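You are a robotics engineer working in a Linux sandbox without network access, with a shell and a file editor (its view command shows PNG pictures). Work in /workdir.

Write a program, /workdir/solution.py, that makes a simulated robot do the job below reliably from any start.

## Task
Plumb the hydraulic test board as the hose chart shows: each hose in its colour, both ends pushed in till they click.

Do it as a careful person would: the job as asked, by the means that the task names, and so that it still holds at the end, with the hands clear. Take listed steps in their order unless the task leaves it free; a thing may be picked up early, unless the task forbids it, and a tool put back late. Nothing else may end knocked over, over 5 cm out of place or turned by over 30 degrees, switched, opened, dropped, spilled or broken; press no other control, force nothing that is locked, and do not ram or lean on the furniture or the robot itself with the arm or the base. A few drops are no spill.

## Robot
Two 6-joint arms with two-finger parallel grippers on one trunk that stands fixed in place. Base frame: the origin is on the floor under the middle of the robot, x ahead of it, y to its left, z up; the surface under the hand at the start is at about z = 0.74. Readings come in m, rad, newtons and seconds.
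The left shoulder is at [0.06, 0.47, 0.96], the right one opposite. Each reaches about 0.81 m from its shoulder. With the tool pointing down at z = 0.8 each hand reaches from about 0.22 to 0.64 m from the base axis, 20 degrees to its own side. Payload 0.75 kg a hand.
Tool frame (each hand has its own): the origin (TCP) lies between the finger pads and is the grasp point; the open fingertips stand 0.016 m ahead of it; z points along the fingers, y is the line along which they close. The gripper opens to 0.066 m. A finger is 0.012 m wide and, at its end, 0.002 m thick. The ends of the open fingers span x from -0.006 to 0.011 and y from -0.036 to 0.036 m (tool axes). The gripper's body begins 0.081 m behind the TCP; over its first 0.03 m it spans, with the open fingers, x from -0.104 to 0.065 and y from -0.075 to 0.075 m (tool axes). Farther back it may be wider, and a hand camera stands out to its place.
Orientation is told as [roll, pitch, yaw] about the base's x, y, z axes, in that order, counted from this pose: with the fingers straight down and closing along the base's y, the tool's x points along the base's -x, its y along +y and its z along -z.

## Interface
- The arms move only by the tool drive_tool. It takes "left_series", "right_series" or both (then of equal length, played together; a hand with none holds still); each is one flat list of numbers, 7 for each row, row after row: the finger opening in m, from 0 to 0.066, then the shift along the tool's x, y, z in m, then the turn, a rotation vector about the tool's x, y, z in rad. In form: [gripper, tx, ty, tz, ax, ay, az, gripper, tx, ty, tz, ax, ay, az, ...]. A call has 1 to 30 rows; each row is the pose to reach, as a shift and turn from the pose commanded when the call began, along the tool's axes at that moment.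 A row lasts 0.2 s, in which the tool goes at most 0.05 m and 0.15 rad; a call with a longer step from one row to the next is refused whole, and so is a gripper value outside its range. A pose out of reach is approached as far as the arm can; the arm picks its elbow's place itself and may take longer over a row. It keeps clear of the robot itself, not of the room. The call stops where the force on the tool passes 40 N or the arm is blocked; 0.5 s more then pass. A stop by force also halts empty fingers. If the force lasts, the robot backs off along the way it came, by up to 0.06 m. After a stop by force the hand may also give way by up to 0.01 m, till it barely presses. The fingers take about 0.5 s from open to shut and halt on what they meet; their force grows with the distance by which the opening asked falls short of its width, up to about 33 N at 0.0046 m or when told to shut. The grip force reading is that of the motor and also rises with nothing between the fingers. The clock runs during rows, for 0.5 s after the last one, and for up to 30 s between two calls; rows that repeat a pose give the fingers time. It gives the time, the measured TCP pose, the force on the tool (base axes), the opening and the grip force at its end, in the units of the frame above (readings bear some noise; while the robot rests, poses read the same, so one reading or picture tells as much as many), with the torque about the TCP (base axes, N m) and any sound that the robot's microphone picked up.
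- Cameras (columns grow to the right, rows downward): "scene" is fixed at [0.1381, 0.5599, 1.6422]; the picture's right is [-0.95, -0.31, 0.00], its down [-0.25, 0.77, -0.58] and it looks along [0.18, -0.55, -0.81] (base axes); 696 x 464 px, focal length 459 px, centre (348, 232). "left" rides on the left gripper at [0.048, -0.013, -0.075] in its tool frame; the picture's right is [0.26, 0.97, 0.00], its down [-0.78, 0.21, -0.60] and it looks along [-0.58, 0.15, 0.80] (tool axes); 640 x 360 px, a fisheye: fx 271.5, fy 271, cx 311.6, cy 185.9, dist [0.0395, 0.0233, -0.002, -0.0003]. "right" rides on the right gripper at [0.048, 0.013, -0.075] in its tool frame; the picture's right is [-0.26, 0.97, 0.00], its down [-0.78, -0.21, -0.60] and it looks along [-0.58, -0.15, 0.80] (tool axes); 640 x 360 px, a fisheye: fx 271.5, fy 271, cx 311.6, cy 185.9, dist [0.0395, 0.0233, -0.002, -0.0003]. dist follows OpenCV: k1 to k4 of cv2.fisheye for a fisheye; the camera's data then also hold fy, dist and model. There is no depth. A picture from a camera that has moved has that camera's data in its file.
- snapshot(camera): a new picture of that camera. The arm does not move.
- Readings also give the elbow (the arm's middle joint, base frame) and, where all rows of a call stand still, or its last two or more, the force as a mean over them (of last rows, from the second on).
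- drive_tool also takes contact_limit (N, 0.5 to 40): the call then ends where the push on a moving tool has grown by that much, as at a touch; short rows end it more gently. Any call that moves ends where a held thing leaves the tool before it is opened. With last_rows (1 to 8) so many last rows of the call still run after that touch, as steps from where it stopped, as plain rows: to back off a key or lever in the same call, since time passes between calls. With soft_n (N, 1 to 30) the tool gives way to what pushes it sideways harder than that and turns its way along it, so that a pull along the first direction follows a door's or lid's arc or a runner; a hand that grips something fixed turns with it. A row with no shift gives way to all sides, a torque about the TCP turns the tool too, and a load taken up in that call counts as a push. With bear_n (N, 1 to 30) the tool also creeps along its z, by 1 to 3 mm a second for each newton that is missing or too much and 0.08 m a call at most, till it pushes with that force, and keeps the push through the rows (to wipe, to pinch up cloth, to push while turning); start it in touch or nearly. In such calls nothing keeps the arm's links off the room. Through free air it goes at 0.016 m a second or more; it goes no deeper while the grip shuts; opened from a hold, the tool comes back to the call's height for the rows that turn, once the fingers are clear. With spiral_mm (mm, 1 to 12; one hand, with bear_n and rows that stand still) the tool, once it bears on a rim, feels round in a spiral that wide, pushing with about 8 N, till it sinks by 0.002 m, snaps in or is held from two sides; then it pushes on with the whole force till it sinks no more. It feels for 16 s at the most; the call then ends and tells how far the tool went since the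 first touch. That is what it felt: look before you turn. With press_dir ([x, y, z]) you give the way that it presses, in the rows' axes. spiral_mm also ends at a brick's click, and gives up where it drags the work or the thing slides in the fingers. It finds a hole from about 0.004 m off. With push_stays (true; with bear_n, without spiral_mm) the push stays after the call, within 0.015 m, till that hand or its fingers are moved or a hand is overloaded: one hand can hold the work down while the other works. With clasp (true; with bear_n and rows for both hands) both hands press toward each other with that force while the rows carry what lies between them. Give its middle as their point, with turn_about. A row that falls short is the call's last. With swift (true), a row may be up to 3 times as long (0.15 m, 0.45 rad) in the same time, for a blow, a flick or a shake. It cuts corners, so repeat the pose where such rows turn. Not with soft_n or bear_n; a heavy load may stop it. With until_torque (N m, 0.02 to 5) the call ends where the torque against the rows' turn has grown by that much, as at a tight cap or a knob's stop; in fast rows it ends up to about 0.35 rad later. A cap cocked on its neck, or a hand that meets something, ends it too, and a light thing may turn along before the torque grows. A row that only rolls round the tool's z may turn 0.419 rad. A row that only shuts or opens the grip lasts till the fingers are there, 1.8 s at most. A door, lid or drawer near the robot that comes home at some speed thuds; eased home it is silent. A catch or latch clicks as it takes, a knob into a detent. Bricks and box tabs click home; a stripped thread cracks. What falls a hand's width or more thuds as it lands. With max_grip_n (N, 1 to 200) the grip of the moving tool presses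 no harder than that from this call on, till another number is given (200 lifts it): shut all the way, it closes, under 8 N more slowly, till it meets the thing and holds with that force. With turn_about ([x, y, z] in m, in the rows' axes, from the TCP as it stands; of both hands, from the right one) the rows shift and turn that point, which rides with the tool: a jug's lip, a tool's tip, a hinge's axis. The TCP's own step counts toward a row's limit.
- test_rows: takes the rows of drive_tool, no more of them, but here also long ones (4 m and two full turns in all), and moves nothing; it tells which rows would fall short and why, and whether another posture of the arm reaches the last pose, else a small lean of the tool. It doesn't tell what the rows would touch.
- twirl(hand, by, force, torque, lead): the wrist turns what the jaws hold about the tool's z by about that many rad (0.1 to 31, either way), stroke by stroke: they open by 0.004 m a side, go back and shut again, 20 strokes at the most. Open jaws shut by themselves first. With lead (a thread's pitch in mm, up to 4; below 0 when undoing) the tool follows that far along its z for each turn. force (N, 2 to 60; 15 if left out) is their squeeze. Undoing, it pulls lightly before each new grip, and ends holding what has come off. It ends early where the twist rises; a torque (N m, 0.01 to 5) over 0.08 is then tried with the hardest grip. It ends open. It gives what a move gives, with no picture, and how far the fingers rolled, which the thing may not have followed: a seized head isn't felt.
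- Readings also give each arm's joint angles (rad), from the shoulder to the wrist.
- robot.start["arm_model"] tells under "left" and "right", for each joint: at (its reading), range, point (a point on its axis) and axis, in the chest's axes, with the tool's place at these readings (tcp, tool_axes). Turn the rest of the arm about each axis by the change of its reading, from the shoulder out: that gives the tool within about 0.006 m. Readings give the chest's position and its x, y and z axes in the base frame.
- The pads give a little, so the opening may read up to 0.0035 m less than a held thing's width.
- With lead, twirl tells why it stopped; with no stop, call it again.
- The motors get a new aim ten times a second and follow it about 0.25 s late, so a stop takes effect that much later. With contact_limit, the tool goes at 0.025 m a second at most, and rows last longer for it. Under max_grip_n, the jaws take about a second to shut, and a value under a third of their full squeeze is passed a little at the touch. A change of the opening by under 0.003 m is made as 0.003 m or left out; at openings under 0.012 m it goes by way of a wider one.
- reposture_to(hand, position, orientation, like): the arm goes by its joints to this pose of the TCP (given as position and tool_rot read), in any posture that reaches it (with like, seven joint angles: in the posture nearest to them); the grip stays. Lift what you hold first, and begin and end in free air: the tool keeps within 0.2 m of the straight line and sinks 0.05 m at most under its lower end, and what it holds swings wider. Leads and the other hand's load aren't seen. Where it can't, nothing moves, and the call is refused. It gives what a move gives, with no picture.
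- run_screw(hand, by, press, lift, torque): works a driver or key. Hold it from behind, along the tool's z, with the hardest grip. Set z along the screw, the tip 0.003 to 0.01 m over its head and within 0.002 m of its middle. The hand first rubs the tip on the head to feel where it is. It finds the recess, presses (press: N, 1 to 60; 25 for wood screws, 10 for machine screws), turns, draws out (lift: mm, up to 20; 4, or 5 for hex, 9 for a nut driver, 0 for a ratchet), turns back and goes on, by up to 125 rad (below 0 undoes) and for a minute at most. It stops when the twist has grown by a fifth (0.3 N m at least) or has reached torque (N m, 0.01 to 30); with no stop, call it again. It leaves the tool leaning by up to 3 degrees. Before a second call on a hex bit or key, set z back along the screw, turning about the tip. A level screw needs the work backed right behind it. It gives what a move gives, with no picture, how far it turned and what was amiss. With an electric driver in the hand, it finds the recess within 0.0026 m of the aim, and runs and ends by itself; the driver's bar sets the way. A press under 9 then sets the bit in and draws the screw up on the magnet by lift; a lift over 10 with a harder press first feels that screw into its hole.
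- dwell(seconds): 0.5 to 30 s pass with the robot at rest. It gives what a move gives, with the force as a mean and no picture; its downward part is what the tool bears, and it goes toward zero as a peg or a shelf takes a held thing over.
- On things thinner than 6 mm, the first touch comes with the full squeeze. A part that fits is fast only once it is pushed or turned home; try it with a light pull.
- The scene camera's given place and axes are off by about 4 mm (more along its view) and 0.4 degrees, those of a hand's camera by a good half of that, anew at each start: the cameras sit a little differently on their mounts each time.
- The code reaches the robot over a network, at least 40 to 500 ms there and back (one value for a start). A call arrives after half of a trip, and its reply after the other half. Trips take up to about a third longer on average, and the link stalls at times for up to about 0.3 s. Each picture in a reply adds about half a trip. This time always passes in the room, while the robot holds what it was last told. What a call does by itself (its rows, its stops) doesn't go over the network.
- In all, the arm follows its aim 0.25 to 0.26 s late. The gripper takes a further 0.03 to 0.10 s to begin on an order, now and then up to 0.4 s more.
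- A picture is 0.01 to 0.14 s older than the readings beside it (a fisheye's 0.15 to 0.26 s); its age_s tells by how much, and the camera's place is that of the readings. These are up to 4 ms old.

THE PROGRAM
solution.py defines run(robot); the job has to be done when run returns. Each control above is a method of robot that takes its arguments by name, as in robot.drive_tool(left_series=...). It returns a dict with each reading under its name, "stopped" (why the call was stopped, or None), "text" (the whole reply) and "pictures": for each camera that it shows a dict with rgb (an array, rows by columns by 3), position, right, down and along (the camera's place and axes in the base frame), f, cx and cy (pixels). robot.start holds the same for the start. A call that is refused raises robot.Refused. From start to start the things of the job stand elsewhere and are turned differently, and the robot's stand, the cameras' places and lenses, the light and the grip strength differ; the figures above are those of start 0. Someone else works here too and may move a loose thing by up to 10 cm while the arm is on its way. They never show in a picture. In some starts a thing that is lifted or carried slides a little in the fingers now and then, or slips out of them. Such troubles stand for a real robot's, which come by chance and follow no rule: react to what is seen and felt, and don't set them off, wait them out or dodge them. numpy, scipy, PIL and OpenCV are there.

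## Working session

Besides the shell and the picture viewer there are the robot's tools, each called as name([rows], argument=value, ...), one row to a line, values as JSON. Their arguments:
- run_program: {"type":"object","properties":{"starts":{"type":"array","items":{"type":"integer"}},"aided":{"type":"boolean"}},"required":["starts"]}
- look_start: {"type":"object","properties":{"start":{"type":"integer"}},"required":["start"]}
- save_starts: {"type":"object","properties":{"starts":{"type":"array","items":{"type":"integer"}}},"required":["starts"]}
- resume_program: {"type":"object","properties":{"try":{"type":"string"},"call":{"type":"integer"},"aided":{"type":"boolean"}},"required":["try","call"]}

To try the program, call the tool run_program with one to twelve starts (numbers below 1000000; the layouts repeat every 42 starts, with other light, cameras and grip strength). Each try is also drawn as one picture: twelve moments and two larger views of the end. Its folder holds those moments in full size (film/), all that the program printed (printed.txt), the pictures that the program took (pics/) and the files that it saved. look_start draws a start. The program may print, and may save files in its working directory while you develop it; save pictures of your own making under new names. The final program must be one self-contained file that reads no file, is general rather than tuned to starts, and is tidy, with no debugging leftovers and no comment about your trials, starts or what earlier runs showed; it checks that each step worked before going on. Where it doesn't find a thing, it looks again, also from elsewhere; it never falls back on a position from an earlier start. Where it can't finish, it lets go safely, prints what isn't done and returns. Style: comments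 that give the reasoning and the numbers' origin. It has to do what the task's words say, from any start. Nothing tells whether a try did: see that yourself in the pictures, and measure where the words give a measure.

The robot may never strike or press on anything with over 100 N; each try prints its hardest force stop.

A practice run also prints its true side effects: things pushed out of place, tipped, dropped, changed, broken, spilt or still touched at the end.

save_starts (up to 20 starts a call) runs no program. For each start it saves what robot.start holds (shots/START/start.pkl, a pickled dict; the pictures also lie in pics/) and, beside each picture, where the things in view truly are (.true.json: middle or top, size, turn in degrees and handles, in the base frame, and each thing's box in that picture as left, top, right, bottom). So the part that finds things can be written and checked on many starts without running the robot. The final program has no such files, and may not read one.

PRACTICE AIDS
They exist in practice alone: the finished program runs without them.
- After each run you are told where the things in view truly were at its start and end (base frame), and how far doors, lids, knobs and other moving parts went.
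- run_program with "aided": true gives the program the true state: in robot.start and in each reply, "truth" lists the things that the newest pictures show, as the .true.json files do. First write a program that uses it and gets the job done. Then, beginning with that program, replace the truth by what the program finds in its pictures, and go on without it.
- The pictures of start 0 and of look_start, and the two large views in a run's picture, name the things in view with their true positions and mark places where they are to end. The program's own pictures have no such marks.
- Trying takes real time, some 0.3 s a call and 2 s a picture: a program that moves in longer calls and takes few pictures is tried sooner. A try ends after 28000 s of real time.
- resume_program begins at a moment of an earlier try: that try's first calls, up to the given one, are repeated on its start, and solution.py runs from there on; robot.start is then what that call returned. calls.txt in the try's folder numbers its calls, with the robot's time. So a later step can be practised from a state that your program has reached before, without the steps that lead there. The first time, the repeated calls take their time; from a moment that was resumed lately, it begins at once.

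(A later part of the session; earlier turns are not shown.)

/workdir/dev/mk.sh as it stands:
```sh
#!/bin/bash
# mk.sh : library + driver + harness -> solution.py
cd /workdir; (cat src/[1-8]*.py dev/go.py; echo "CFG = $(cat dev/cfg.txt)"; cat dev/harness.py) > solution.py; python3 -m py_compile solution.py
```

```bash
cd /workdir; cat src/10_geometry.py src/20_board.py src/50_arm.py src/55_calibration.py
```

```text
import copy
import itertools

import cv2
import numpy as np
from scipy.spatial.transform import Rotation
from scipy.special import erf

UP = np.array([0.0, 0.0, 1.0])
DOWN = -UP
DEG = np.pi / 180


def unit(v):
    v = np.asarray(v, float)
    return v / (np.linalg.norm(v, axis=-1, keepdims=True) + 1e-12)


def norm(v):
    return np.linalg.norm(v, axis=-1)


def dot(a, b):
    return np.sum(a * b, axis=-1)


def turn(vector):
    """Rotation matrix of a rotation vector."""
    return cv2.Rodrigues(np.asarray(vector, float))[0]


def turn_vector(matrix):
    return Rotation.from_matrix(matrix).as_rotvec()


def about(axis, angle):
    """Rotation matrices about x (0), y (1) or z (2), for one angle or an array of them."""
    angle = np.asarray(angle, float)
    m = np.zeros(angle.shape + (3, 3))
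    i, j = (axis + 1) % 3, (axis + 2) % 3
    m[..., axis, axis] = 1
    m[..., i, i] = m[..., j, j] = np.cos(angle)
    m[..., j, i] = np.sin(angle)
    m[..., i, j] = -m[..., j, i]
    return m


def heading(angle):
    angle = np.asarray(angle, float)
    return np.stack([np.cos(angle), np.sin(angle), 0 * angle], -1)


def azimuth(v):
    return np.arctan2(v[..., 1], v[..., 0])


def leaning(direction, lean):
    """Tool axes that point `lean` off the vertical toward azimuth `direction`, camera side low."""
    return about(2, direction) @ about(1, -lean) @ TOOL_DOWN


def robust_fit(residuals, x, rounds=4, scale=1.5):
    """Gauss-Newton with Cauchy weights; residuals come in units of their own scatter."""
    x = np.array(x, float)
    for _ in range(rounds):
        r = residuals(x)
        jac = np.stack([(residuals(x + 1e-6 * e) - r) / 1e-6 for e in np.eye(len(x))], 1)
        step = np.linalg.lstsq(jac, -r, rcond=None)[0] if np.median(np.abs(r)) > 3 * scale else 0 * x
        for _ in range(4):
            w = 1 / (1 + ((r + jac @ step) / scale) ** 2)
            step = -np.linalg.solve(jac.T @ (jac * w[:, None]) + 1e-6 * np.eye(len(x)), jac.T @ (w * r))
        x += step
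    return x


# ------------------------------------------------------------------ arm kinematics
# Link sizes and joint ranges are those of robot.start["arm_model"].  The wrist's three axes
# meet in a point, so the inverse is in closed form.  Joints here: yaw, shoulder, elbow,
# forearm roll, wrist pitch, tool roll, counted in the right arm's sense for both arms.

TOOL_DOWN = np.diag([-1.0, 1.0, -1.0])
TOOL_IN_WRIST = np.array([[0.0, 0, 1], [0, 1, 0], [-1, 0, 0]])
UPPER_ARM, UPPER_ARM_KINK = np.hypot(0.06, 0.3), np.arctan2(0.06, 0.3)
FOREARM, HAND = 0.3, 0.1997
JOINT_MIN = np.array([-3.054, -1.815, 0.035, -3.054, -1.833, -3.054])
JOINT_MAX = np.array([3.054, 1.222, 3.107, 3.054, 2.199, 3.054])


def spare_range(q):
    """How far each joint is from its limits.  The elbow is straight at UPPER_ARM_KINK, and the
    arm is hard to steer near there."""
    return np.minimum(q - JOINT_MIN - [0, 0, UPPER_ARM_KINK + 0.15, 0, 0, 0], JOINT_MAX - q)


def chain(shoulder, q):
    """Elbow, wrist, TCP and tool axes for joint angles q (..., 6)."""
    q = np.asarray(q, float)
    yaw = about(2, q[..., 0])
    elbow = shoulder + UPPER_ARM * (yaw @ about(1, q[..., 1] + UPPER_ARM_KINK))[..., 2]
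    fore = yaw @ about(1, q[..., 1] + q[..., 2] - np.pi / 2)
    wrist = elbow + FOREARM * fore[..., 0]
    axes = fore @ about(0, q[..., 3]) @ about(1, q[..., 4]) @ about(0, q[..., 5]) @ TOOL_IN_WRIST
    return elbow, wrist, wrist + HAND * axes[..., 2], axes


def inverse(shoulder, position, axes):
    """Both wrist postures (..., 2, 6) for a tool pose, elbow up; NaN where it is out of reach."""
    w = position - HAND * axes[..., 2] - shoulder
    out, far = np.hypot(w[..., 0], w[..., 1]), norm(w)
    with np.errstate(invalid="ignore"):
        upper = np.arctan2(out, w[..., 2]) - np.arccos(
            (UPPER_ARM ** 2 + far ** 2 - FOREARM ** 2) / (2 * UPPER_ARM * far))
    fore = np.arctan2(out - UPPER_ARM * np.sin(upper), w[..., 2] - UPPER_ARM * np.cos(upper))
    yaw, lift = azimuth(w), upper - UPPER_ARM_KINK
    m = np.swapaxes(about(2, yaw) @ about(1, fore - np.pi / 2), -1, -2) @ axes @ TOOL_IN_WRIST.T
    pitch = np.arccos(np.clip(m[..., 0, 0], -1, 1))
    return np.stack([np.stack([yaw, lift, fore - lift, np.arctan2(s * m[..., 1, 0], -s * m[..., 2, 0]),
                               s * pitch, np.arctan2(s * m[..., 0, 1], s * m[..., 0, 2])], -1)
                     for s in (1, -1)], -2)


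def nearest_posture(shoulder, position, axes, like):
    """The posture for one pose that continues from `like` (angles may run past +-pi)."""
    both = like + (inverse(shoulder, position, axes) - like + np.pi) % (2 * np.pi) - np.pi
    return both[np.argmin(np.nan_to_num(np.abs(both - like).sum(-1), nan=99))]


def jacobian(shoulder, q):
    """TCP velocity (rows 0-2) and spin (rows 3-5) for unit speed of each joint."""
    elbow, wrist, tcp, axes = chain(shoulder, q)
    yaw = about(2, q[0])
    rolled = yaw @ about(1, q[1] + q[2] - np.pi / 2) @ about(0, q[3])
    hinges = np.array([UP, yaw[:, 1], yaw[:, 1], rolled[:, 0], rolled[:, 1], axes[:, 2]])
    return np.r_[np.cross(hinges, tcp - np.array([shoulder, shoulder, elbow, wrist, wrist, wrist])).T, hinges.T]


# ------------------------------------------------------------------ the job
# Board frame: origin under the middle of the manifold's row of ports, x away from the robot,
# y along the row, z as in the base frame.  The sizes are the board's own, measured from
# calibrated hand-camera pictures; where the board stands is found anew in each run.

TABLE_Z, PLATE_Z, PORT_Z = 0.74, 0.748, 0.78
PORTS = {name: (0.0, 0.038 * (3.5 - i)) for i, name in enumerate("PT123456")}
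PORTS.update({"pump": (0.110, 0.130), "tank": (0.180, 0.105),
              "boom base": (0.085, 0.035), "boom rod": (0.155, 0.035),
              "stick base": (0.085, -0.045), "stick rod": (0.155, -0.045),
              "bucket base": (0.085, -0.125), "bucket rod": (0.155, -0.125)})
PORT_NAMES = list(PORTS)
PORT_POINTS = np.array([(*xy, PORT_Z) for xy in PORTS.values()])
RING_INNER, RING_OUTER = 0.0045, 0.0075     # the brass ring round each port

# The hose chart, from left to right.
CHART = [("red", "P", "pump"), ("blue", "T", "tank"),
         ("yellow", "1", "boom base"), ("yellow", "2", "boom rod"),
         ("green", "3", "stick base"), ("green", "4", "stick rod"),
         ("white", "5", "bucket base"), ("white", "6", "bucket rod")]

# A plug, by distance back from its tip: steel nipple, brass hexagon collar, coloured
# hexagon body, taper.  The hexagons' radii are to their corners.
NIPPLE_END, COLLAR_END, BODY_END, PLUG_LENGTH = 0.009, 0.014, 0.0305, 0.036
NIPPLE_R, COLLAR_R, BODY_R, HOSE_R = 0.0025, 0.007, 0.0063, 0.002
HOSE_LENGTH = 0.257                         # between the two plugs


class Board:
    def __init__(self):
        self.place = np.array([0.34, 0.0, 0.0])     # x, y, yaw; a first guess of where to look

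    def to_base(self, points, place=None):
        x, y, yaw = self.place if place is None else place
        return np.asarray(points, float) @ about(2, yaw).T + [x, y, 0]

    def from_base(self, points):
        x, y, yaw = self.place
        return (np.asarray(points, float) - [x, y, 0]) @ about(2, yaw)

    def port(self, name):
        return self.to_base((*PORTS[name], PORT_Z))


# ------------------------------------------------------------------ arms
# The readings come from the motors.  The true joint angles differ from them by a constant, and
# the camera and the shoulder sit a little off their places; all is fitted from pictures of the ports.
# Outside this class, all poses and joint angles are true ones.

# A joint comes to rest short of its aim by its friction, and the loaded ones sag (rad).
FRICTION = np.array([1.3, 14.3, 8.2, 4.5, 4.7, 4.3]) / 1000
SAG = np.array([0, 18, 5.5, 0, 0, 0]) / 1000
STIFFNESS = np.array([130, 260, 260, 110, 130, 50])         # N m / rad
OPEN = 0.066
SETTLE = 3      # rows of rest before a picture, which is up to 0.26 s older than its readings


def numbers(values):
    return [float(v) for v in np.ravel(values)]


class Arm:
    def __init__(self, robot, side):
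        self.robot, self.side = robot, side
        self.outward = 1 if side == "left" else -1
        self.signs = np.array([-1, 1, 1, -1, 1, -1]) if side == "left" else np.ones(6)
        self.nominal = np.array([0.06, 0.47 * self.outward, 0.96])      # the shoulder, as the robot has it
        # Out of the other arm's way, over its own side of the table.
        self.home = inverse(self.nominal, np.array([0.33, 0.42 * self.outward, 0.98]), TOOL_DOWN)[0]
        self.gains = np.ones(3)             # the camera's white balance
        self.errors = np.zeros(15)          # joint offsets, the camera's shift and turn, the shoulder's shift
        self.sag, self.friction, self.way = SAG.copy(), FRICTION.copy(), np.zeros(6)
        self.sounds = []                    # what the microphone has picked up
        self.note(robot.start)
        self.command, self.opening = self.read - self.sag, min(self.width, OPEN)
        camera = View(robot.start["pictures"][side])
        _, _, tcp, axes = chain(self.nominal, self.read)
        self.mount = (camera.position - tcp) @ axes, axes.T @ camera.axes

    def note(self, reply):
        axes = Rotation.from_euler("xyz", reply[f"{self.side}_tool_rot"]).as_matrix() @ TOOL_DOWN
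        rough = np.delete(reply[f"{self.side}_joint angles"], 2) * self.signs
        self.read = self.angles(reply[f"{self.side}_position"], axes, rough)
        self.width = reply[f"{self.side}_gripper_width"]
        self.force = np.array(reply[f"{self.side}_ft_force"])  # dev
        self.listen(reply)

    def listen(self, reply):
        self.sounds += [word for word in ("snap", "pop") if word in str(reply.get("heard"))]
        if reply.get("heard"): log('HEARD', reply["heard"])  # dev

    def call(self, control, **arguments):
        """The robot's reply to a move, or None if it refused."""
        try:
            reply = getattr(self.robot, control)(**arguments)
        except self.robot.Refused:
            log('REFUSED', control, self.robot.log[-1][2])  # dev
            return None
        self.note(reply)
        if reply["stopped"]:
            self.command = self.read.copy()     # after a stop the robot aims at where it is
            log('STOPPED', said(reply)[:200])  # dev
        if "out of reach" in reply["text"]: log('SHORT', said(reply)[:200])  # dev
        if "leant" in reply["text"]: log('LEANT', said(reply)[:200])  # dev
        return reply

    def angles(self, position, axes, rough):
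        """Read joint angles (noise 2 mrad), sharpened by the read pose (0.1 mm, 0.5 mrad)."""
        q, weight = rough, np.repeat([1e4, 2e3], 3)
        for _ in range(3):
            _, _, tcp, now = chain(self.nominal, q)
            miss = np.r_[weight * np.r_[position - tcp, turn_vector(axes @ now.T)], 200 * (rough - q)]
            q = q + np.linalg.lstsq(np.r_[weight[:, None] * jacobian(self.nominal, q), 200 * np.eye(6)],
                                    miss, rcond=None)[0]
        return q

    @property
    def shoulder(self):
        return self.nominal + self.errors[12:]

    @property
    def q(self):
        return self.read + self.errors[:6]

    @property
    def pose(self):
        return chain(self.shoulder, self.q)[2:]

    def posture(self, position, axes):
        return nearest_posture(self.shoulder, position, axes, self.q)

    def raised(self, q, height):
        """A posture with the TCP lifted to this height, and drawn in as far as that takes."""
        _, _, tcp, axes = chain(self.shoulder, q)
        for pull in (0, 0.03, 0.06, 0.1, 0.15):
            lifted = tcp + max(height - tcp[2], 0) * UP + pull * unit((self.shoulder - tcp) * [1, 1, 0])
            posture = nearest_posture(self.shoulder, lifted, axes, q)
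            if np.all(spare_range(posture) > 0.05) and np.abs(posture - q).max() < 1.2:
                return posture
        return q

    # -------------------------------------------------------------- seeing

    def camera(self, read, errors):
        _, _, tcp, axes = chain(self.nominal + errors[12:], read + errors[:6])
        return tcp + axes @ (self.mount[0] + errors[6:9]), axes @ turn(errors[9:12]) @ self.mount[1]

    def view_of(self, picture):
        view = View(picture)
        # The arm creeps a little after a move; the camera's place is fresher than the reading.
        axes = view.axes @ self.mount[1].T
        self.read = self.angles(view.position - axes @ self.mount[0], axes, self.read)
        view.arm, view.angles, view.opening, view.gains = self, self.read, self.width, self.gains
        return self.replace(view)

    def replace(self, view):
        """Put a view where the present calibration says it was taken."""
        view.position, view.axes = self.camera(view.angles, self.errors)
        view.tool = chain(self.shoulder, view.angles + self.errors[:6])[2:]
        view.hide_fingers(view.opening, *view.tool)
        return view

    def look(self):
        reply = self.robot.snapshot(camera=self.side)
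        self.listen(reply)
        return self.view_of(reply["pictures"][self.side])

    # -------------------------------------------------------------- moving

    def line(self, start, goal, count):
        """Postures that carry the TCP straight from `start` to `goal` while the wrist's joints
        turn evenly, which also leads smoothly past the stretched wrist."""
        share = np.linspace(0, 1, count + 1)[1:, None]
        path = start + share * (goal - start)
        a, b = chain(self.shoulder, np.array([start, goal]))[2]
        for _ in range(4):
            tcp = chain(self.shoulder, path)[2]
            jac = np.stack([(chain(self.shoulder, path + 1e-5 * e)[2] - tcp) / 1e-5 for e in np.eye(6)[:3]], -1)
            step = np.linalg.solve(np.swapaxes(jac, 1, 2) @ jac + 1e-4 * np.eye(3),
                                   np.swapaxes(jac, 1, 2) @ (a + share * (b - a) - tcp)[..., None])
            path[:, :3] += np.clip(step[..., 0], -0.4, 0.4)
        return path

    def route(self, postures, pace):
        """One posture a row through the given ones; `pace` is the TCP's step in metres."""
        path = [self.q[None]]
        for goal in postures:
            start = path[-1][-1]
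            fine = np.r_[start[None], self.line(start, goal, 12)]
            _, _, tcp, axes = chain(self.shoulder, fine)
            turned = Rotation.from_matrix(np.swapaxes(axes[:-1], 1, 2) @ axes[1:]).magnitude()
            # A row may turn the tool by 0.15 rad; the rest is room for the friction lead.
            rows = max(norm(np.diff(tcp, axis=0)).max() / pace, turned.max() / 0.11,
                       np.abs(np.diff(fine, axis=0)).max() / 0.17)
            path.append(self.line(start, goal, max(1, int(np.ceil(12 * rows)))))
        return np.concatenate(path[1:])

    def aims(self, path):
        """What to command so that the joints, lagging by friction and sag, follow `path`."""
        aims, way, turned_at = [], self.way.copy(), self.q
        for q in path:
            moved = np.abs(q - turned_at) > 0.0012
            way = np.where(moved, np.sign(q - turned_at), way)
            turned_at = np.where(moved, q, turned_at)
            aims.append(q - self.errors[:6] - self.sag + self.friction * way)
        self.way = way
        return np.array(aims)

    def drive(self, aims):
        """Drive through commanded joint angles, 30 rows a call, until something stops the arm."""
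        _, _, tcp, axes = chain(self.nominal, np.r_[self.command[None], aims])
        steps = np.maximum(norm(np.diff(tcp, axis=0)) / 0.047,
                           Rotation.from_matrix(np.swapaxes(axes[:-1], 1, 2) @ axes[1:]).magnitude() / 0.14)
        aims = np.concatenate([np.linspace(a, b, int(n) + 2)[1:]
                               for a, b, n in zip([self.command, *aims], aims, steps)])
        for part in np.array_split(aims, -(-len(aims) // 30)):
            _, _, tcp, axes = chain(self.nominal, np.r_[self.command[None], part])
            rows = np.c_[np.full(len(part), self.opening), (tcp[1:] - tcp[0]) @ axes[0],
                         turn_vector(axes[0].T @ axes[1:])]
            reply = self.call("drive_tool", **{f"{self.side}_series": numbers(rows)})
            if reply is None or reply["stopped"] or "out of reach" in reply["text"]:
                # A row that falls short ends the call, and leaves the robot's aim unknown.  That
                # has to be set anew, as all rows count from it.
                if not (reply and reply["stopped"]):
                    self.command = self.read - self.sag
                    self.swing(self.command)
                return False
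            self.command = part[-1]
        return True

    def swing(self, aim):
        """Go by the joints to these commanded angles."""
        _, _, tcp, axes = chain(self.nominal, aim)
        reply = self.call(
            "reposture_to", hand=self.side, position=numbers(tcp), like=numbers(np.insert(aim * self.signs, 2, 0)),
            orientation=numbers(Rotation.from_matrix(axes @ TOOL_DOWN).as_euler("xyz")))
        if reply is None or reply["stopped"]:
            return False
        self.command = aim
        return True

    def send(self, aims):
        """Go through commanded joint angles.  Rows of poses can't tell the robot which way to take
        past the stretched wrist, so that bit of the way, 0.1 rad to either side, goes by the joints."""
        if not np.isfinite(aims).all():
            return False
        pitch = aims[:, 4] * np.sign(self.command[4])
        if pitch.min() > -0.1:
            return self.drive(aims)
        beyond = int(np.argmax(pitch <= -0.1))
        before = int(np.argmax(pitch < 0.1))
        if before and not self.drive(aims[:before]):
            return False
        return (self.swing(aims[beyond]) or self.drive(aims[before:beyond + 1])) and self.send(aims[beyond:])

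    def move(self, *postures, pace=0.035, opening=None, rest=1, learn=True):
        """Go through postures and stand still for `rest` rows.  Tells whether the arm got there."""
        if not np.isfinite(postures).all():
            return False
        if opening is not None:
            self.opening = float(np.clip(opening, 0, OPEN))
        start, path = self.q, self.route(postures, pace)
        aims = self.aims(path)
        done = self.send(np.r_[aims, np.tile(aims[-1], (rest, 1))])
        miss = self.q - path[-1]
        if done and learn and np.abs(miss).max() < 0.025:
            clear = np.abs(path[-1] - path[max(0, len(path) - 6)] if len(path) > 5 else path[-1] - start) > 0.01
            self.sag += 0.3 * miss * clear
            self.friction = np.clip(self.friction - 0.15 * miss * clear * self.way, 0.3 * FRICTION, 2 * FRICTION)
        if np.abs(miss).max() > 0.05: log('MISS', miss.round(2))  # dev
        return done

    def relax(self):
        """Aim at where the arm is, so that it neither presses nor pulls beyond its friction."""
        self.way = np.zeros(6)
        return self.send(self.aims([self.q] * 2))

    def grip(self, opening):
        self.opening = float(np.clip(opening, 0, OPEN))
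        # Fingers that scrub on the table can trip the force stop; that also takes the load off.
        if not self.relax():
            self.relax()


# ------------------------------------------------------------------ calibration

# What is known beforehand: the arm's and the wrist's joint offsets (rad), the camera's shift (m)
# and turn (rad), the shoulder's shift (m).
ERROR_SPREAD = np.repeat([0.025, 0.07, 0.003, 0.005, 0.003], 3)


class Calibration:
    """Fits both arms' errors and the board's place to all port rings seen so far."""

    def __init__(self, arms, board):
        self.arms, self.board, self.sightings = arms, board, []

    def count(self, arm):
        return sum(view.arm is arm for view, _, _ in self.sightings)

    def add(self, view):
        ports = self.board.to_base(PORT_POINTS)
        if self.count(view.arm) < 3:
            indices, pixels = recognise_ports(view, ports)
        else:
            indices, pixels = measure_rings(view, ports, 0.009)
            if len(indices) >= 4:
                indices, pixels = measure_rings(resect(view, ports[indices], pixels), ports, 0.002)
        if len(indices) < 4:
            return False
        kept = copy.copy(view)
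        kept.rgb = kept.free = kept.maps = None
        self.sightings.append((kept, indices, pixels))
        self.fit()
        view.arm.replace(view)
        return True

    def misses(self, x):
        ports = self.board.to_base(PORT_POINTS, x[-3:])
        errors = dict(zip(self.arms, np.split(x[:-3], 2)))
        return [view.placed(*view.arm.camera(view.angles, errors[view.arm])).project(ports[indices]) - pixels
                for view, indices, pixels in self.sightings]

    def fit(self):
        def residuals(x):
            return np.r_[np.concatenate(self.misses(x)).ravel() / 0.6, x[:-3] / np.tile(ERROR_SPREAD, 2) / 2,
                         (x[-3:] - Board().place) / 0.2]

        x = robust_fit(residuals, np.r_[self.arms[0].errors, self.arms[1].errors, self.board.place],
                       rounds=5 if len(self.sightings) < 8 else 2, scale=2.5)
        (self.arms[0].errors, self.arms[1].errors), self.board.place = np.split(x[:-3], 2), x[-3:]


# Places over the board (x, y toward the arm's own side, z; azimuth inward, lean and roll in
# degrees) that show many rings and between them turn every wrist joint far both ways.
CALIBRATION_POSES = [(0.0, 0.13, 0.9, 100, -30, -20), (0.03, 0.07, 0.86, 110, 30, -80),
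                     (0.02, 0.02, 0.86, 90, 20, 70), (-0.01, 0.01, 0.9, 90, 50, -30),
                     (0.01, -0.02, 0.88, 0, 40, -10), (0.04, 0.17, 0.86, 10, -20, 0)]
```

```bash
cd /workdir; cat src/30_view.py src/40_plugs.py dev/harness.py dev/brief.sh
```

```text
# ------------------------------------------------------------------ pictures

def ramp(x, zero, one):
    return np.clip((x - zero) / (one - zero), 0, 1)


class View:
    """One hand-camera picture and the place it was taken from."""

    def __init__(self, picture):
        self.rgb = np.asarray(picture["rgb"])
        self.position = np.array(picture["position"], float)
        u, _, vt = np.linalg.svd(np.array([picture["right"], picture["down"], picture["along"]], float).T)
        self.axes = u @ vt
        self.focal = np.array([picture["f"], picture.get("fy", picture["f"])], float)
        self.centre = np.array([picture["cx"], picture["cy"]], float)
        self.lens = [float(k) for k in picture["dist"]]
        self.free = np.ones(self.rgb.shape[:2], np.float32)     # 0 where something hides the view
        self.gains = np.ones(3)
        self.maps = {}

    def placed(self, position, axes):
        other = copy.copy(self)
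        other.position, other.axes = position, axes
        return other

    def stretch(self, angle):
        a, k = angle * angle, self.lens
        return 1 + a * (k[0] + a * (k[1] + a * (k[2] + a * k[3])))

    def project(self, points):
        q = ((points - self.position) @ self.axes).astype(np.result_type(points, np.float32))
        r = np.hypot(q[..., 0], q[..., 1]) + 1e-9
        angle = np.arctan2(r, q[..., 2])
        return self.centre + self.focal * q[..., :2] * (angle * self.stretch(angle) / r)[..., None]

    def rays(self, pixels):
        xy = (np.asarray(pixels, float) - self.centre) / self.focal
        angle = bent = norm(xy) + 1e-9
        for _ in range(8):
            angle = bent / self.stretch(angle)
        return np.concatenate([xy * (np.sin(angle) / bent)[..., None], np.cos(angle)[..., None]], -1) @ self.axes.T

    def on_level(self, pixels, z):
        rays = self.rays(pixels)
        return self.position + rays * ((z - self.position[2]) / np.minimum(rays[..., 2], -1e-3))[..., None]

    def read(self, image, pixels):
        """Bilinear samples of an image at pixels of any shape; zero outside it."""
        flat = pixels.reshape(-1, 2).astype(np.float32)
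        padded = np.zeros((-(-len(flat) // 512) * 512, 2), np.float32)
        padded[:len(flat)] = flat
        values = cv2.remap(image, padded.reshape(-1, 512, 2), None, cv2.INTER_LINEAR)
        return values.reshape(len(padded), -1)[:len(flat)].reshape(pixels.shape[:-1] + image.shape[2:])

    def sees(self, points):
        return self.read(self.free, self.project(points))

    def hide(self, points):
        cv2.fillConvexPoly(self.free, cv2.convexHull(np.round(self.project(points)).astype(np.int32)), 0)

    def hide_fingers(self, opening, tcp, axes):
        h, w = self.free.shape
        # The lens draws a circle of about 315 px radius; the corners outside it are black.
        self.free = (np.hypot(*np.meshgrid(np.arange(w) - w / 2, np.arange(h) - h / 2)) < 312).astype(np.float32)
        for side in (-1, 1):
            for piece in finger_pieces(opening, side):
                a, b = piece[:, None, None], piece[None, :, None]
                self.hide(tcp + (a + (b - a) * np.linspace(0, 1, 5)[:, None]).reshape(-1, 3) @ axes.T)

    def balanced(self):
        """The picture without its colour cast; what the camera has clipped to white stays white."""
        if "rgb" not in self.maps:
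            rgb = np.minimum(self.rgb * np.float32(self.gains / self.gains.min() / 255), 1)
            self.maps["rgb"] = cv2.GaussianBlur(rgb.astype(np.float32), (0, 0), 0.6)
        return self.maps["rgb"]

    def lab(self):
        if "lab" not in self.maps:
            self.maps["lab"] = cv2.cvtColor(self.balanced(), cv2.COLOR_RGB2Lab)
        return self.maps["lab"]

    def colour(self, name):
        """How well each pixel fits a material, 0 to 1.  Hue and saturation carry the decision,
        since the faces of one plug differ by a factor of three in brightness."""
        if name not in self.maps:
            hue, sat, value = cv2.split(cv2.cvtColor(self.balanced() + 0.02, cv2.COLOR_RGB2HSV))

            def near(middle, full, none):
                return ramp(np.abs((hue - middle + 180) % 360 - 180), none, full)

            lit = ramp(value, 0.08, 0.16)
            # Yellow in a bright picture, and brass that mirrors a lamp, clip in red and then in
            # green; that makes them pale and takes their hue to 60 degrees.
            glare = near(58, 8, 16) * ramp(value, 0.85, 0.97)
            self.maps[name] = {
                "red": lambda: near(0, 12, 24) * ramp(sat, 0.25, 0.45) * lit,
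                "blue": lambda: near(224, 18, 35) * ramp(sat, 0.28, 0.48) * lit,
                "green": lambda: near(132, 25, 50) * ramp(sat, 0.22, 0.4) * lit,
                "yellow": lambda: np.maximum(near(48, 8, 16) * ramp(sat, 0.42, 0.62) * lit, glare * ramp(sat, 0.25, 0.45)),
                "white": lambda: ramp(sat, 0.27, 0.15) * ramp(value, 0.25, 0.45),
                "brass": lambda: np.maximum(near(46, 16, 28) * ramp(sat, 0.35, 0.58) * lit, glare * ramp(sat, 0.04, 0.14)),
                "steel": lambda: ramp(sat, 0.38, 0.2),
            }[name]().astype(np.float32)
        return self.maps[name]


def finger_pieces(opening, side):
    """Convex pieces of one finger in the tool frame, from sections (z, x from, x to, thickness)."""
    rings = [np.array([(x, side * (opening / 2 + y), z) for x in (x0, x1) for y in (0, thick)])
             for z, x0, x1, thick in FINGER_SECTIONS]
    return [np.r_[a, b] for a, b in zip(rings, rings[1:])]


FINGER_SECTIONS = [(0.0155, -0.002, 0.009, 0.002), (-0.03, -0.0095, 0.02, 0.019),
                   (-0.04, -0.011, 0.022, 0.036), (-0.075, -0.016, 0.024, 0.042)]


# ------------------------------------------------------------------ ports

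def level_patch(view, centre, half, step):
    """Brassiness of the picture, laid out on the level of the ports round `centre`."""
    if "ring" not in view.maps:
        # Green less blue is high on brass, and near zero or below on all that surrounds a port.
        g, b = view.rgb[..., 1].astype(np.float32), view.rgb[..., 2].astype(np.float32)
        view.maps["ring"] = (g - b) / (g + b + 40)
    span = step * np.arange(-half, half + 1)
    pixels = view.project(centre + np.stack([*np.meshgrid(span, span), np.zeros((len(span),) * 2)], -1))
    return view.read(view.maps["ring"], pixels), view.read(view.free, pixels)


def ring_pattern(step, blur):
    half = round((RING_OUTER + 0.0021) / step)
    r = step * np.hypot(*np.mgrid[-half:half + 1, -half:half + 1])
    return (erf((r - RING_INNER) / blur) - erf((r - RING_OUTER) / blur)).astype(np.float32) / 2, half


def find_rings(view, middle):
    """All ring-like spots on the level of the ports, best first."""
    step, half = 0.001, 330
    patch, free = level_patch(view, middle, half, step)
    pattern, n = ring_pattern(step, 0.0014)
    fit = cv2.matchTemplate(patch, pattern, cv2.TM_CCOEFF_NORMED)
    zero_mean = pattern - pattern.mean()
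    depth = cv2.matchTemplate(patch, zero_mean / (zero_mean ** 2).sum(), cv2.TM_CCORR)
    fit[(depth < 0.04) | (free[n:-n, n:-n] < 0.5)] = 0
    rows, cols = np.nonzero((fit == cv2.dilate(fit, np.ones((11, 11)))) & (fit > 0.55))
    best = np.argsort(-fit[rows, cols])[:40]
    return middle + step * np.c_[cols[best] + n - half, rows[best] + n - half, 0 * best]


def measure_rings(view, ports, reach):
    """Indices and pixels of the ports' rings that show within `reach` of where they should."""
    step = 0.0004
    pattern, n = ring_pattern(step, 0.001)
    half = n + round(reach / step)
    indices, pixels = [], []
    for k, port in enumerate(ports):
        offset = view.position - port
        # Skip rings that are under about 3 px deep in the picture.
        if offset[2] <= 0 or dot(offset, offset) / offset[2] > 0.75:
            continue
        patch, free = level_patch(view, port, half, step)
        fit = cv2.matchTemplate(patch, pattern, cv2.TM_CCOEFF_NORMED)
        i, j = np.unravel_index(fit.argmax(), fit.shape)
        if fit[i, j] < 0.72 or min(i, j) == 0 or max(i, j) == len(fit) - 1:
            continue
        if free[i:i + 2 * n + 1, j:j + 2 * n + 1][pattern > 0.3].min() < 0.5:
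            continue
        fine = [(a - c) / (2 * (a + c - 2 * b)) for a, b, c in (fit[i, j - 1:j + 2], fit[i - 1:i + 2, j])]
        indices.append(k)
        pixels.append(view.project(port + step * np.array([j + fine[0] + n - half, i + fine[1] + n - half, 0])))
    return np.array(indices, int), np.reshape(pixels, (-1, 2))


def resect(view, points, pixels):
    """The view moved so that the points fall on the pixels."""
    def moved(x):
        return view.placed(view.position + x[:3], turn(x[3:]) @ view.axes)

    def residuals(x):
        return np.r_[(moved(x).project(points) - pixels).ravel(), x[:3] / 0.1, x[3:] / 0.3]

    return moved(robust_fit(residuals, np.zeros(6), rounds=6, scale=3))


def recognise_ports(view, ports):
    """Tell which ring is which port while the camera's turn is still up to 10 degrees off.
    Any two rings taken for two ports fix a similarity; the one that explains most rings wins."""
    rings = find_rings(view, ports.mean(0))
    seen, model = rings[:, 0] + 1j * rings[:, 1], ports[:, 0] + 1j * ports[:, 1]
    guesses = []
    for a, b in itertools.combinations(range(min(len(seen), 14)), 2):
        factor = (seen[a] - seen[b]) / (model[:, None] - model + 1e-9)
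        for i, j in zip(*np.nonzero((np.abs(np.log(np.abs(factor))) < 0.3) & (np.abs(np.angle(factor)) < 0.5))):
            miss = np.abs((seen[a] + factor[i, j] * (model - model[i]))[:, None] - seen)
            guesses.append((np.exp(-(miss.min(1) / 0.008) ** 2).sum(), miss.argmin(1), miss.min(1) < 0.012))
    best = np.zeros(0, int), np.zeros((0, 2))
    for _, ring_of, matched in sorted(guesses, key=lambda g: -g[0])[:5]:
        indices, pixels, trial = np.nonzero(matched)[0], view.project(rings[ring_of[matched]]), view
        for reach in (0.008, 0.003):
            if len(indices) >= 4:
                trial = resect(trial, ports[indices], pixels)
                indices, pixels = measure_rings(trial, ports, reach)
        # The manifold's ports alone are evenly spaced and could be miscounted by one.
        if len(indices) > len(best[0]) and (indices >= 8).sum() >= 2:
            best = indices, pixels
    return best


# ------------------------------------------------------------------ plugs
# A plug is found by laying its outline over the pictures.  The outline is a set of point pairs,
# one just inside and one just outside an edge; a pair counts where the inside has the right
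# material and the outside differs from it.

class Plug:
    def __init__(self, tip, axis, score=0.0, roll=0.0):
        self.tip, self.axis, self.score, self.roll = np.array(tip, float), unit(axis), score, roll

    def at(self, back):
        return self.tip - back * self.axis

    @property
    def middle(self):
        return self.at(PLUG_LENGTH / 2)


BODY, BRASS, STEEL = range(3)


def outline_table():
    """Rows: distance from the tip, radius, is it a hexagon, angle round the axis from the line of
    sight, the edge's normal (to the side, toward the tip), material inside, weight, rim or not."""
    rows = []
    for s in (-1, 1):
        side = s * np.pi / 2
        rows += [(b, BODY_R, 1, side, s, 0, BODY, 1, 0) for b in (0.0165, 0.02, 0.0235, 0.027, 0.0297)]
        rows += [(b, r, 0, side, 0.87 * s, -0.5, BODY, 1, 0) for b, r in ((0.0325, 0.0051), (0.0348, 0.0038))]
        rows += [(0.0395, HOSE_R + 0.0002, 0, side, s, 0, BODY, 0.7, 0)]
        rows += [(b, COLLAR_R, 1, side, s, 0, BRASS, 1, 0) for b in (0.0105, 0.0125)]
        rows += [(b, NIPPLE_R, 0, side, s, 0, STEEL, 1, 0) for b in (0.0035, 0.006)]
        rows += [(COLLAR_END, 0.0064, 0, s * a * DEG, 0, -1, BRASS, 1, 0) for a in (12, 38)]
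        rows += [(NIPPLE_END, 0.0066, 0, s * a * DEG, 0, 1, BRASS, 1, 1) for a in (36, 54)]
    rows += [(0.0, 0.0, 0, 0, 0, 1, STEEL, 2, 0)]
    return np.array(rows, np.float32).T


OUTLINE = outline_table()


def outline_fit(view, colour, tips, axes, rolls, blur):
    """Per hypothesis: the weighted sum of good pairs, and of pairs that can be seen at all."""
    back, radius, hexagon, angle, aside, ahead, material, weight, rim = OUTLINE
    sight = view.position - (tips - PLUG_LENGTH / 2 * axes)
    distance = norm(sight)
    sight = sight / distance[:, None]
    facing = dot(sight, axes)
    toward = unit(sight - facing[:, None] * axes)
    across = np.cross(axes, toward)
    # A hexagon looks between 0.87 and 1 times as wide as it is from corner to corner.
    level = unit(np.cross(axes, [0.02, 0.01, 1.0]))
    phase = np.arctan2(dot(np.cross(level, across), axes), dot(level, across)) - rolls
    width = np.cos((phase + np.pi / 6) % (np.pi / 3) - np.pi / 6)
    r = radius * (1 + hexagon * (width[:, None] - 1))
    # Seen from ahead, the collar's outline is the far rim of its face.
    near = r * np.cos(angle) * np.where((rim > 0) & (facing[:, None] > 0), -1, 1)
    gap = np.maximum(blur, 1.3 * distance / view.focal[0])[:, None] * np.where(material == STEEL, 0.8, 1)
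    gap = np.minimum(gap, np.where(material == BODY, 0.004, 0.0025))
    lengthwise = unit(axes - facing[:, None] * sight)

    def mix(*terms):
        return sum(k[..., None].astype(np.float32) * v[:, None].astype(np.float32) for k, v in terms)

    edge = tips[:, None].astype(np.float32) + mix((-back, axes), (near, toward), (r * np.sin(angle), across))
    normal = mix((gap * aside, across), (gap * ahead, lengthwise))
    inside, outside = view.project(edge - normal), view.project(edge + normal)
    key = ("stack", colour)
    if key not in view.maps:
        view.maps[key] = np.dstack([view.colour(colour), view.colour("brass"), view.colour("steel"), view.free])
    a, b = view.read(view.maps[key], inside), view.read(view.maps[key], outside)
    pick = np.arange(len(back)), material.astype(int)
    step = view.read(view.lab(), inside) - view.read(view.lab(), outside)
    contrast = np.sqrt(dot(step, step))
    right, also = a[:, pick[0], pick[1]], b[:, pick[0], pick[1]]
    good = right * (0.7 * contrast / (contrast + 14) + 0.3 * (1 - also)) / 0.8
    seen = weight * a[..., 3] * ramp(np.abs(facing), 0.97, 0.85)[:, None]
    return (good * seen).sum(1), seen.sum(1)


def plug_scores(views, colour, tips, axes, rolls, blur):
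    """About 0.8 for a plug in plain view; what is hidden counts as a middling 0.3."""
    good, seen = np.sum([outline_fit(v, colour, tips, axes, rolls, blur) for v in views], 0)
    whole = OUTLINE[7].sum()
    missing = 0.2 * whole + 0.25 * (len(views) * whole - seen)
    return (good + 0.3 * missing) / (seen + missing)


def refine_plug(views, colour, plug, spread, swing, penalty, rounds=12, count=160):
    """Cross-entropy search round `plug`: `spread` in metres, `swing` in radians."""
    rng = np.random.default_rng(0)
    frame = np.linalg.svd(plug.axis[None])[2][1:]
    mean = np.r_[plug.middle, 0, 0, plug.roll]
    cov = np.diag(np.r_[np.ones(3) * spread, swing, swing, 0.4] ** 2)
    floor = np.diag(np.r_[np.ones(3) * 0.0001, 0.004, 0.004, 0.02] ** 2)

    def poses(x):
        axes = unit(plug.axis + x[:, 3:5] @ frame)
        return x[:, :3] + axes * PLUG_LENGTH / 2, axes, x[:, 5]

    for k in range(rounds):
        x = rng.multivariate_normal(mean, cov + floor, count)
        x[0] = mean
        tips, axes, rolls = poses(x)
        value = plug_scores(views, colour, tips, axes, rolls, max(0.0006, np.max(spread) * 0.7 ** (k + 1)))
        value -= penalty(tips, axes)
        best = x[np.argsort(-value)[:count // 7]]
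        cov = 0.35 * cov + 0.65 * (best - mean).T @ (best - mean) / len(best)
        mean = best.mean(0)
    tips, axes, rolls = poses(mean[None])
    return Plug(tips[0], axes[0], float(plug_scores(views, colour, tips, axes, rolls, 0.0008)[0]), rolls[0])


def plug_seeds(view, colour, level):
    """Pixels inside patches of the colour that are as thick as a plug and have brass beside them."""
    depth = cv2.distanceTransform((view.colour(colour) * view.free > 0.45).astype(np.uint8), cv2.DIST_L2, 5)
    brass = cv2.distanceTransform((view.colour("brass") < 0.45).astype(np.uint8), cv2.DIST_L2, 5)
    rows, cols = np.nonzero(depth > 1.5)
    pixels = np.c_[cols, rows].astype(float)
    size = norm(view.on_level(pixels, level) - view.position) / view.focal[0]    # metres a pixel
    thick = depth[rows, cols] * size
    keep = np.nonzero((thick > 0.0032) & (brass[rows, cols] * size < 0.016) & (size < 0.0018))[0]
    seeds = []
    for k in keep[np.argsort(-np.minimum(thick[keep], 0.006) + 0.1 * np.abs(brass[rows, cols] * size - 0.008)[keep])]:
        if depth[rows[k], cols[k]] > 0:
            seeds.append(pixels[k])
            cv2.circle(depth, (int(cols[k]), int(rows[k])), int(0.005 / size[k]), 0, -1)
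    return np.reshape(seeds, (-1, 2))


def find_plugs(views, colour, levels, dips, allowed, penalty, most=6):
    """Plugs of a colour whose middle is near one of `levels` and that point down by about one
    of `dips`, among the places that `allowed` passes; best first."""
    turns = heading(np.arange(18) * 20 * DEG)
    directions = np.concatenate([np.cos(d) * turns[::1 if d < 1 else 2] + np.sin(d) * DOWN for d in dips])
    points = [v.on_level(plug_seeds(v, colour, np.mean(levels))[:, None], np.array(levels)) for v in views]
    points = np.concatenate([p.reshape(-1, 3) for p in points])
    points = points[allowed(points)][:700] if len(points) else points
    if not len(points):
        return []
    axes = np.tile(directions, (len(points), 1))
    tips = np.repeat(points, len(directions), 0) + 0.022 * axes
    value = np.concatenate([plug_scores(views, colour, tips[k:k + 4000], axes[k:k + 4000], 0.26, 0.0028)
                            for k in range(0, len(tips), 4000)])
    value -= penalty(tips, axes)
    found = []
    for _ in range(2 * most):
        k = int(np.argmax(value))
        if value[k] < 0.33:
            break
        plug = refine_plug(views, colour, Plug(tips[k], axes[k]), 0.003, 0.2, penalty, count=120)
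        value[(norm(tips - 0.018 * axes - (tips[k] - 0.018 * axes[k])) < 0.012) & (axes @ axes[k] > 0)] = 0
        # With its collar hidden, any stretch of hose close to the camera would pass for a plug.
        if any(view.sees(plug.at(COLLAR_END)) > 0.5 for view in views):
            found.append(plug)

    def apart(a, b):
        aside = max(norm(np.cross(a.middle - b.middle, unit(a.middle - view.position))) for view in views)
        return aside > (0.011 if a.axis @ b.axis > 0 else 0.02)

    best = []
    for plug in sorted(found, key=lambda p: penalty(p.tip[None], p.axis[None])[0] - p.score):
        if all(apart(plug, other) for other in best):
            best.append(plug)
    return best[:most]


# ---- development harness (not part of the final program)
import pickle, time, traceback, os
np.set_printoptions(precision=4, suppress=True, linewidth=200)
_inner_run = run
class Rec:
    def __init__(s, robot, past=()):
        s.r = robot; s.Refused = robot.Refused; s.log = [('start', {}, s.slim(robot.start))]; s.start = robot.start
    def slim(s, rep):
        rep = dict(rep); rep['pictures'] = {k: {**p, 'rgb': int(np.asarray(p['rgb'], np.int64).sum())} for k, p in rep.get('pictures', {}).items()}
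        return rep
    def __getattr__(s, name):
        def call(**kw):
            try: rep = getattr(s.r, name)(**kw)
            except s.Refused as e:
                s.log.append((name, kw, str(e))); raise
            s.log.append((name, kw, s.slim(rep)))
            if 't' in rep: NOW[0] = rep['t']
            NOW[1] += 1
            return rep
        return call
class Limit(BaseException): pass
LIMIT = [1e9]
NOW = [0, 0]; LOG = []
def log(*a):
    LOG.append('%d %.0fs ' % (NOW[1] + BASE[0], NOW[0]) + ' '.join(('%.4f' % x if isinstance(x, float) else str(x)) for x in a))
    with open('log.txt', 'a') as f: f.write(LOG[-1] + '\n')
def said(rep):
    return ' | '.join(l for l in rep['text'].split('\n') if not l.startswith(('left_', 'right_', 'chest', 't:')))
def run(robot):
    r = Rec(robot); t0 = time.time(); c0 = time.process_time()
    try: _inner_run(r)
    except Limit: log('LIMIT')
    except Exception: print(traceback.format_exc()[-1500:]); log(traceback.format_exc())
    finally:
        log('real %.0f cpu %.0f' % (time.time() - t0, time.process_time() - c0))
        pickle.dump(r.log, open('log.pkl', 'wb'))
class _P(pickle.Pickler):
    def persistent_id(s, o):
        if isinstance(o, type) and globals().get(o.__name__) is o and o.__module__ == __name__: return o.__name__
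        if type(o).__name__ in ('Rec', 'Stub', 'Replay'): return 'robot'
def checkpoint(obj, name=None):
    with open(name or 'ck_%d.pkl' % (NOW[1] + BASE[0]), 'wb') as f: _P(f).dump(obj)
    log('  ck')
    if NOW[0] > LIMIT[0]: raise Limit()
BASE = [0]
def restore(robot, run, call):
    import glob
    class U(pickle.Unpickler):
        def persistent_load(s, k): return robot if k == 'robot' else globals()[k]
    BASE[0] = call; open('base.txt', 'w').write(str(call))
    return upgrade(U(open(glob.glob('/workdir/runs/%s*/ck_%d.pkl' % (run, call))[0], 'rb')).load())
def show(p): return 'mid %s az %.0f dip %.0f s %.2f' % (p.middle.round(4), azimuth(p.axis) / DEG, -np.arcsin(p.axis[2]) / DEG, p.score)
def inhand(h):
    n = np.array([h.axis[2], 0, -h.axis[0]]); d = h.tip - PINCH
    return 'theta %.1f back %.1f n %.1f' % (np.arctan2(h.axis[0], h.axis[2]) / DEG, d @ h.axis * 1000, d @ n * 1000)
def truths(arm, colour):
    for n, kw, rep in arm.robot.log[::-1]:
        if isinstance(rep, dict) and rep.get('pictures'): return [t for t in rep.get('truth', []) if t['name'] == colour + ' hose end']
    return []
def tell(arm, colour, plug):
    ts = truths(arm, colour)
    if not ts: return ''
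    t = min(ts, key=lambda t: norm(np.array(t['centre']) - plug.middle))
    return '[true %s dip %d]' % (((np.array(t['centre']) - plug.middle) * 1000).round(1), 90 - t['tilt'])
def upgrade(job):
    for h in job.hands:
        a = h.arm
        if not hasattr(h, 'awkward'): h.awkward = np.zeros((0, 3))
        if 'shoulder' in a.__dict__: a.nominal = a.__dict__.pop('shoulder'); a.errors = np.r_[a.errors, 0, 0, 0]
    if not hasattr(job, 'resting'): job.resting = []
    return job
#!/bin/bash
# brief.sh run : one line per step
python3 - "$1" <<'P'
import sys,re,glob
d=glob.glob('/workdir/runs/%s*'%sys.argv[1])[0]; line=''
for l in open(d+'/log.txt'):
    l=l.rstrip(); m=re.match(r'(\d+) (\d+)s\s+(.*)',l)
    if not m: print(l[:200]); continue
    c,t,r=m.groups(); w=r.split()
    if r.startswith('=='): print(line); line='%s %ss %s:'%(c,t,r[3:].replace('anchor ','@').replace('@None',''))
    elif w[0]=='tap': line+=' t(%s,%s,%s)'%tuple(w[2:5])
    elif w[0] in('push','rock'): line+=' %s(%s)'%(w[0],w[4])
    elif w[0]=='HEARD': line+=' '+' '.join(w[1:]).upper()
    elif w[0]=='STOPPED': line+=' STOP@'+c
    elif w[0]=='picked': m=re.search(r'dip (\S+) s (\S+).*theta (\S+) back (\S+) n (\S+) y \S+ w (\S+)',r); line+=' pick[dip%s s%s th%s b%s n%s w%.1f]'%(*m.groups()[:5],float(m.group(6))*1000)
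    elif w[0]=='hold:': line+=' slide'+w[2] if abs(float(w[2]))>1 else ''
    elif w[0]=='above': line+=' LOOSE' if 'LOOSE' in r and 'plug' in line else ''; line+=' MOVED' if float(re.search(r'now (\S+)',r).group(1))<0.45 else ''
    elif w[0]=='close': line+=' cl?' if float(re.search(r' s (\S+)',r).group(1))<=0.58 else ''
    elif w[0]=='loose': line+=' ?'
    elif w[0]=='lookout': line+=' L'
    elif w[0]=='port': line+=' az'+r.split(' az ')[1].split()[0]
    elif w[0]=='laid': line+=' laid'
    elif w[0] in('ck','rings','near','landing','dangle'): pass
    else: line+=' <%s %s>'%(c,r[:110])
print(line)
P
```

```bash
cd /workdir; echo "{'limit':2100}" > dev/cfg.txt; bash dev/mk.sh
```

```text
(no output)
```

run_program(starts=[9,14], aided=true)

```text
start 9: the program ran to its end; ended at 1632 s after 814 calls; force stops 1, the hardest at 40 N; side effects: none; picture: runs/036_start9/film.png
truly, at the start (base frame, m): red hose middle [0.403, 0.22, 0.743]; red hose end middle [0.257, 0.217, 0.746], turned -88.0 degrees; red hose end middle [0.549, 0.225, 0.746], turned -88.0 degrees; blue hose middle [0.534, -0.291, 0.743]; blue hose end middle [0.388, -0.299, 0.746], turned -86.0 degrees; blue hose end middle [0.68, -0.279, 0.746], turned -86.0 degrees; yellow hose middle [0.507, 0.27, 0.743]; yellow hose end middle [0.362, 0.286, 0.746], turned -97.0 degrees; yellow hose end middle [0.652, 0.25, 0.746], turned -97.0 degrees; yellow hose middle [0.461, -0.31, 0.743]; yellow hose end middle [0.316, -0.329, 0.746], turned -83.0 degrees; yellow hose end middle [0.606, -0.293, 0.746], turned -83.0 degrees; green hose middle [0.418, 0.311, 0.743]; green hose end middle [0.272, 0.312, 0.746], turned -90.0 degrees; green hose end middle [0.564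, 0.312, 0.746], turned -90.0 degrees; green hose middle [0.408, -0.189, 0.743]
truly, at the end (base frame, m): red hose middle [0.351, 0.108, 0.833]; red hose end middle [0.3, 0.147, 0.789], turned -140.0 degrees; red hose end middle [0.41, 0.144, 0.789], turned -85.0 degrees; blue hose middle [0.384, 0.093, 0.836]; blue hose end middle [0.3, 0.109, 0.789], turned -149.0 degrees; blue hose end middle [0.48, 0.119, 0.789], turned -80.0 degrees; yellow hose middle [0.383, 0.025, 0.85]; yellow hose end middle [0.3, 0.033, 0.789], turned -129.0 degrees; yellow hose end middle [0.455, 0.049, 0.789], turned 61.0 degrees; yellow hose middle [0.334, 0.026, 0.813]; yellow hose end middle [0.3, 0.071, 0.789], turned -144.0 degrees; yellow hose end middle [0.385, 0.049, 0.789], turned -123.0 degrees; green hose middle [0.345, -0.04, 0.857]; green hose end middle [0.3, -0.005, 0.792], turned -139.0 degrees; green hose end middle [0.385, -0.031, 0.789], turned -6.0 degrees; green hose middle [0.364, -0.025, 0.828]
All hoses are in, and each end has clicked.

start 14: the program ran to its end; ended at 1245 s after 626 calls; force stops 0; side effects: none; picture: runs/036_start14/film.png
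truly, at the start (base frame, m): red hose middle [0.518, 0.296, 0.743]; red hose end middle [0.372, 0.283, 0.746], turned -84.0 degrees; red hose end middle [0.663, 0.311, 0.746], turned -83.0 degrees; blue hose middle [0.52, -0.242, 0.744]; blue hose end middle [0.377, -0.268, 0.746], turned -72.0 degrees; blue hose end middle [0.666, -0.232, 0.746], turned -89.0 degrees; yellow hose middle [0.441, 0.307, 0.743]; yellow hose end middle [0.295, 0.299, 0.746], turned -89.0 degrees; yellow hose end middle [0.586, 0.32, 0.746], turned -81.0 degrees; yellow hose middle [0.426, -0.253, 0.743]; yellow hose end middle [0.281, -0.239, 0.746], turned -93.0 degrees; yellow hose end middle [0.571, -0.272, 0.746], turned -93.0 degrees; green hose middle [0.471, 0.325, 0.748]; green hose end middle [0.325, 0.331, 0.746], turned -84.0 degrees; green hose end middle [0.616, 0.315, 0.748], turned -95.0 degrees; green hose middle [0.46, -0.147, 0.743]
truly, at the end (base frame, m): red hose middle [0.411, 0.185, 0.863]; red hose end middle [0.35, 0.197, 0.789], turned -39.0 degrees; red hose end middle [0.46, 0.194, 0.789], turned -86.0 degrees; blue hose middle [0.444, 0.156, 0.851]; blue hose end middle [0.35, 0.159, 0.789], turned -71.0 degrees; blue hose end middle [0.53, 0.169, 0.789], turned -23.0 degrees; yellow hose middle [0.421, 0.11, 0.808]; yellow hose end middle [0.35, 0.083, 0.789], turned 10.0 degrees; yellow hose middle [0.404, 0.111, 0.865]; yellow hose end middle [0.35, 0.121, 0.789], turned -16.0 degrees; yellow hose end middle [0.435, 0.099, 0.789], turned -44.0 degrees; green hose middle [0.407, 0.023, 0.86]; green hose end middle [0.35, 0.045, 0.789], turned 9.0 degrees; green hose end middle [0.435, 0.02, 0.789], turned -64.0 degrees; green hose middle [0.428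, 0.017, 0.858]; green hose end middle [0.35, 0.007, 0.789], turned -45.0 degrees
All hoses are in, and each end has clicked.
```

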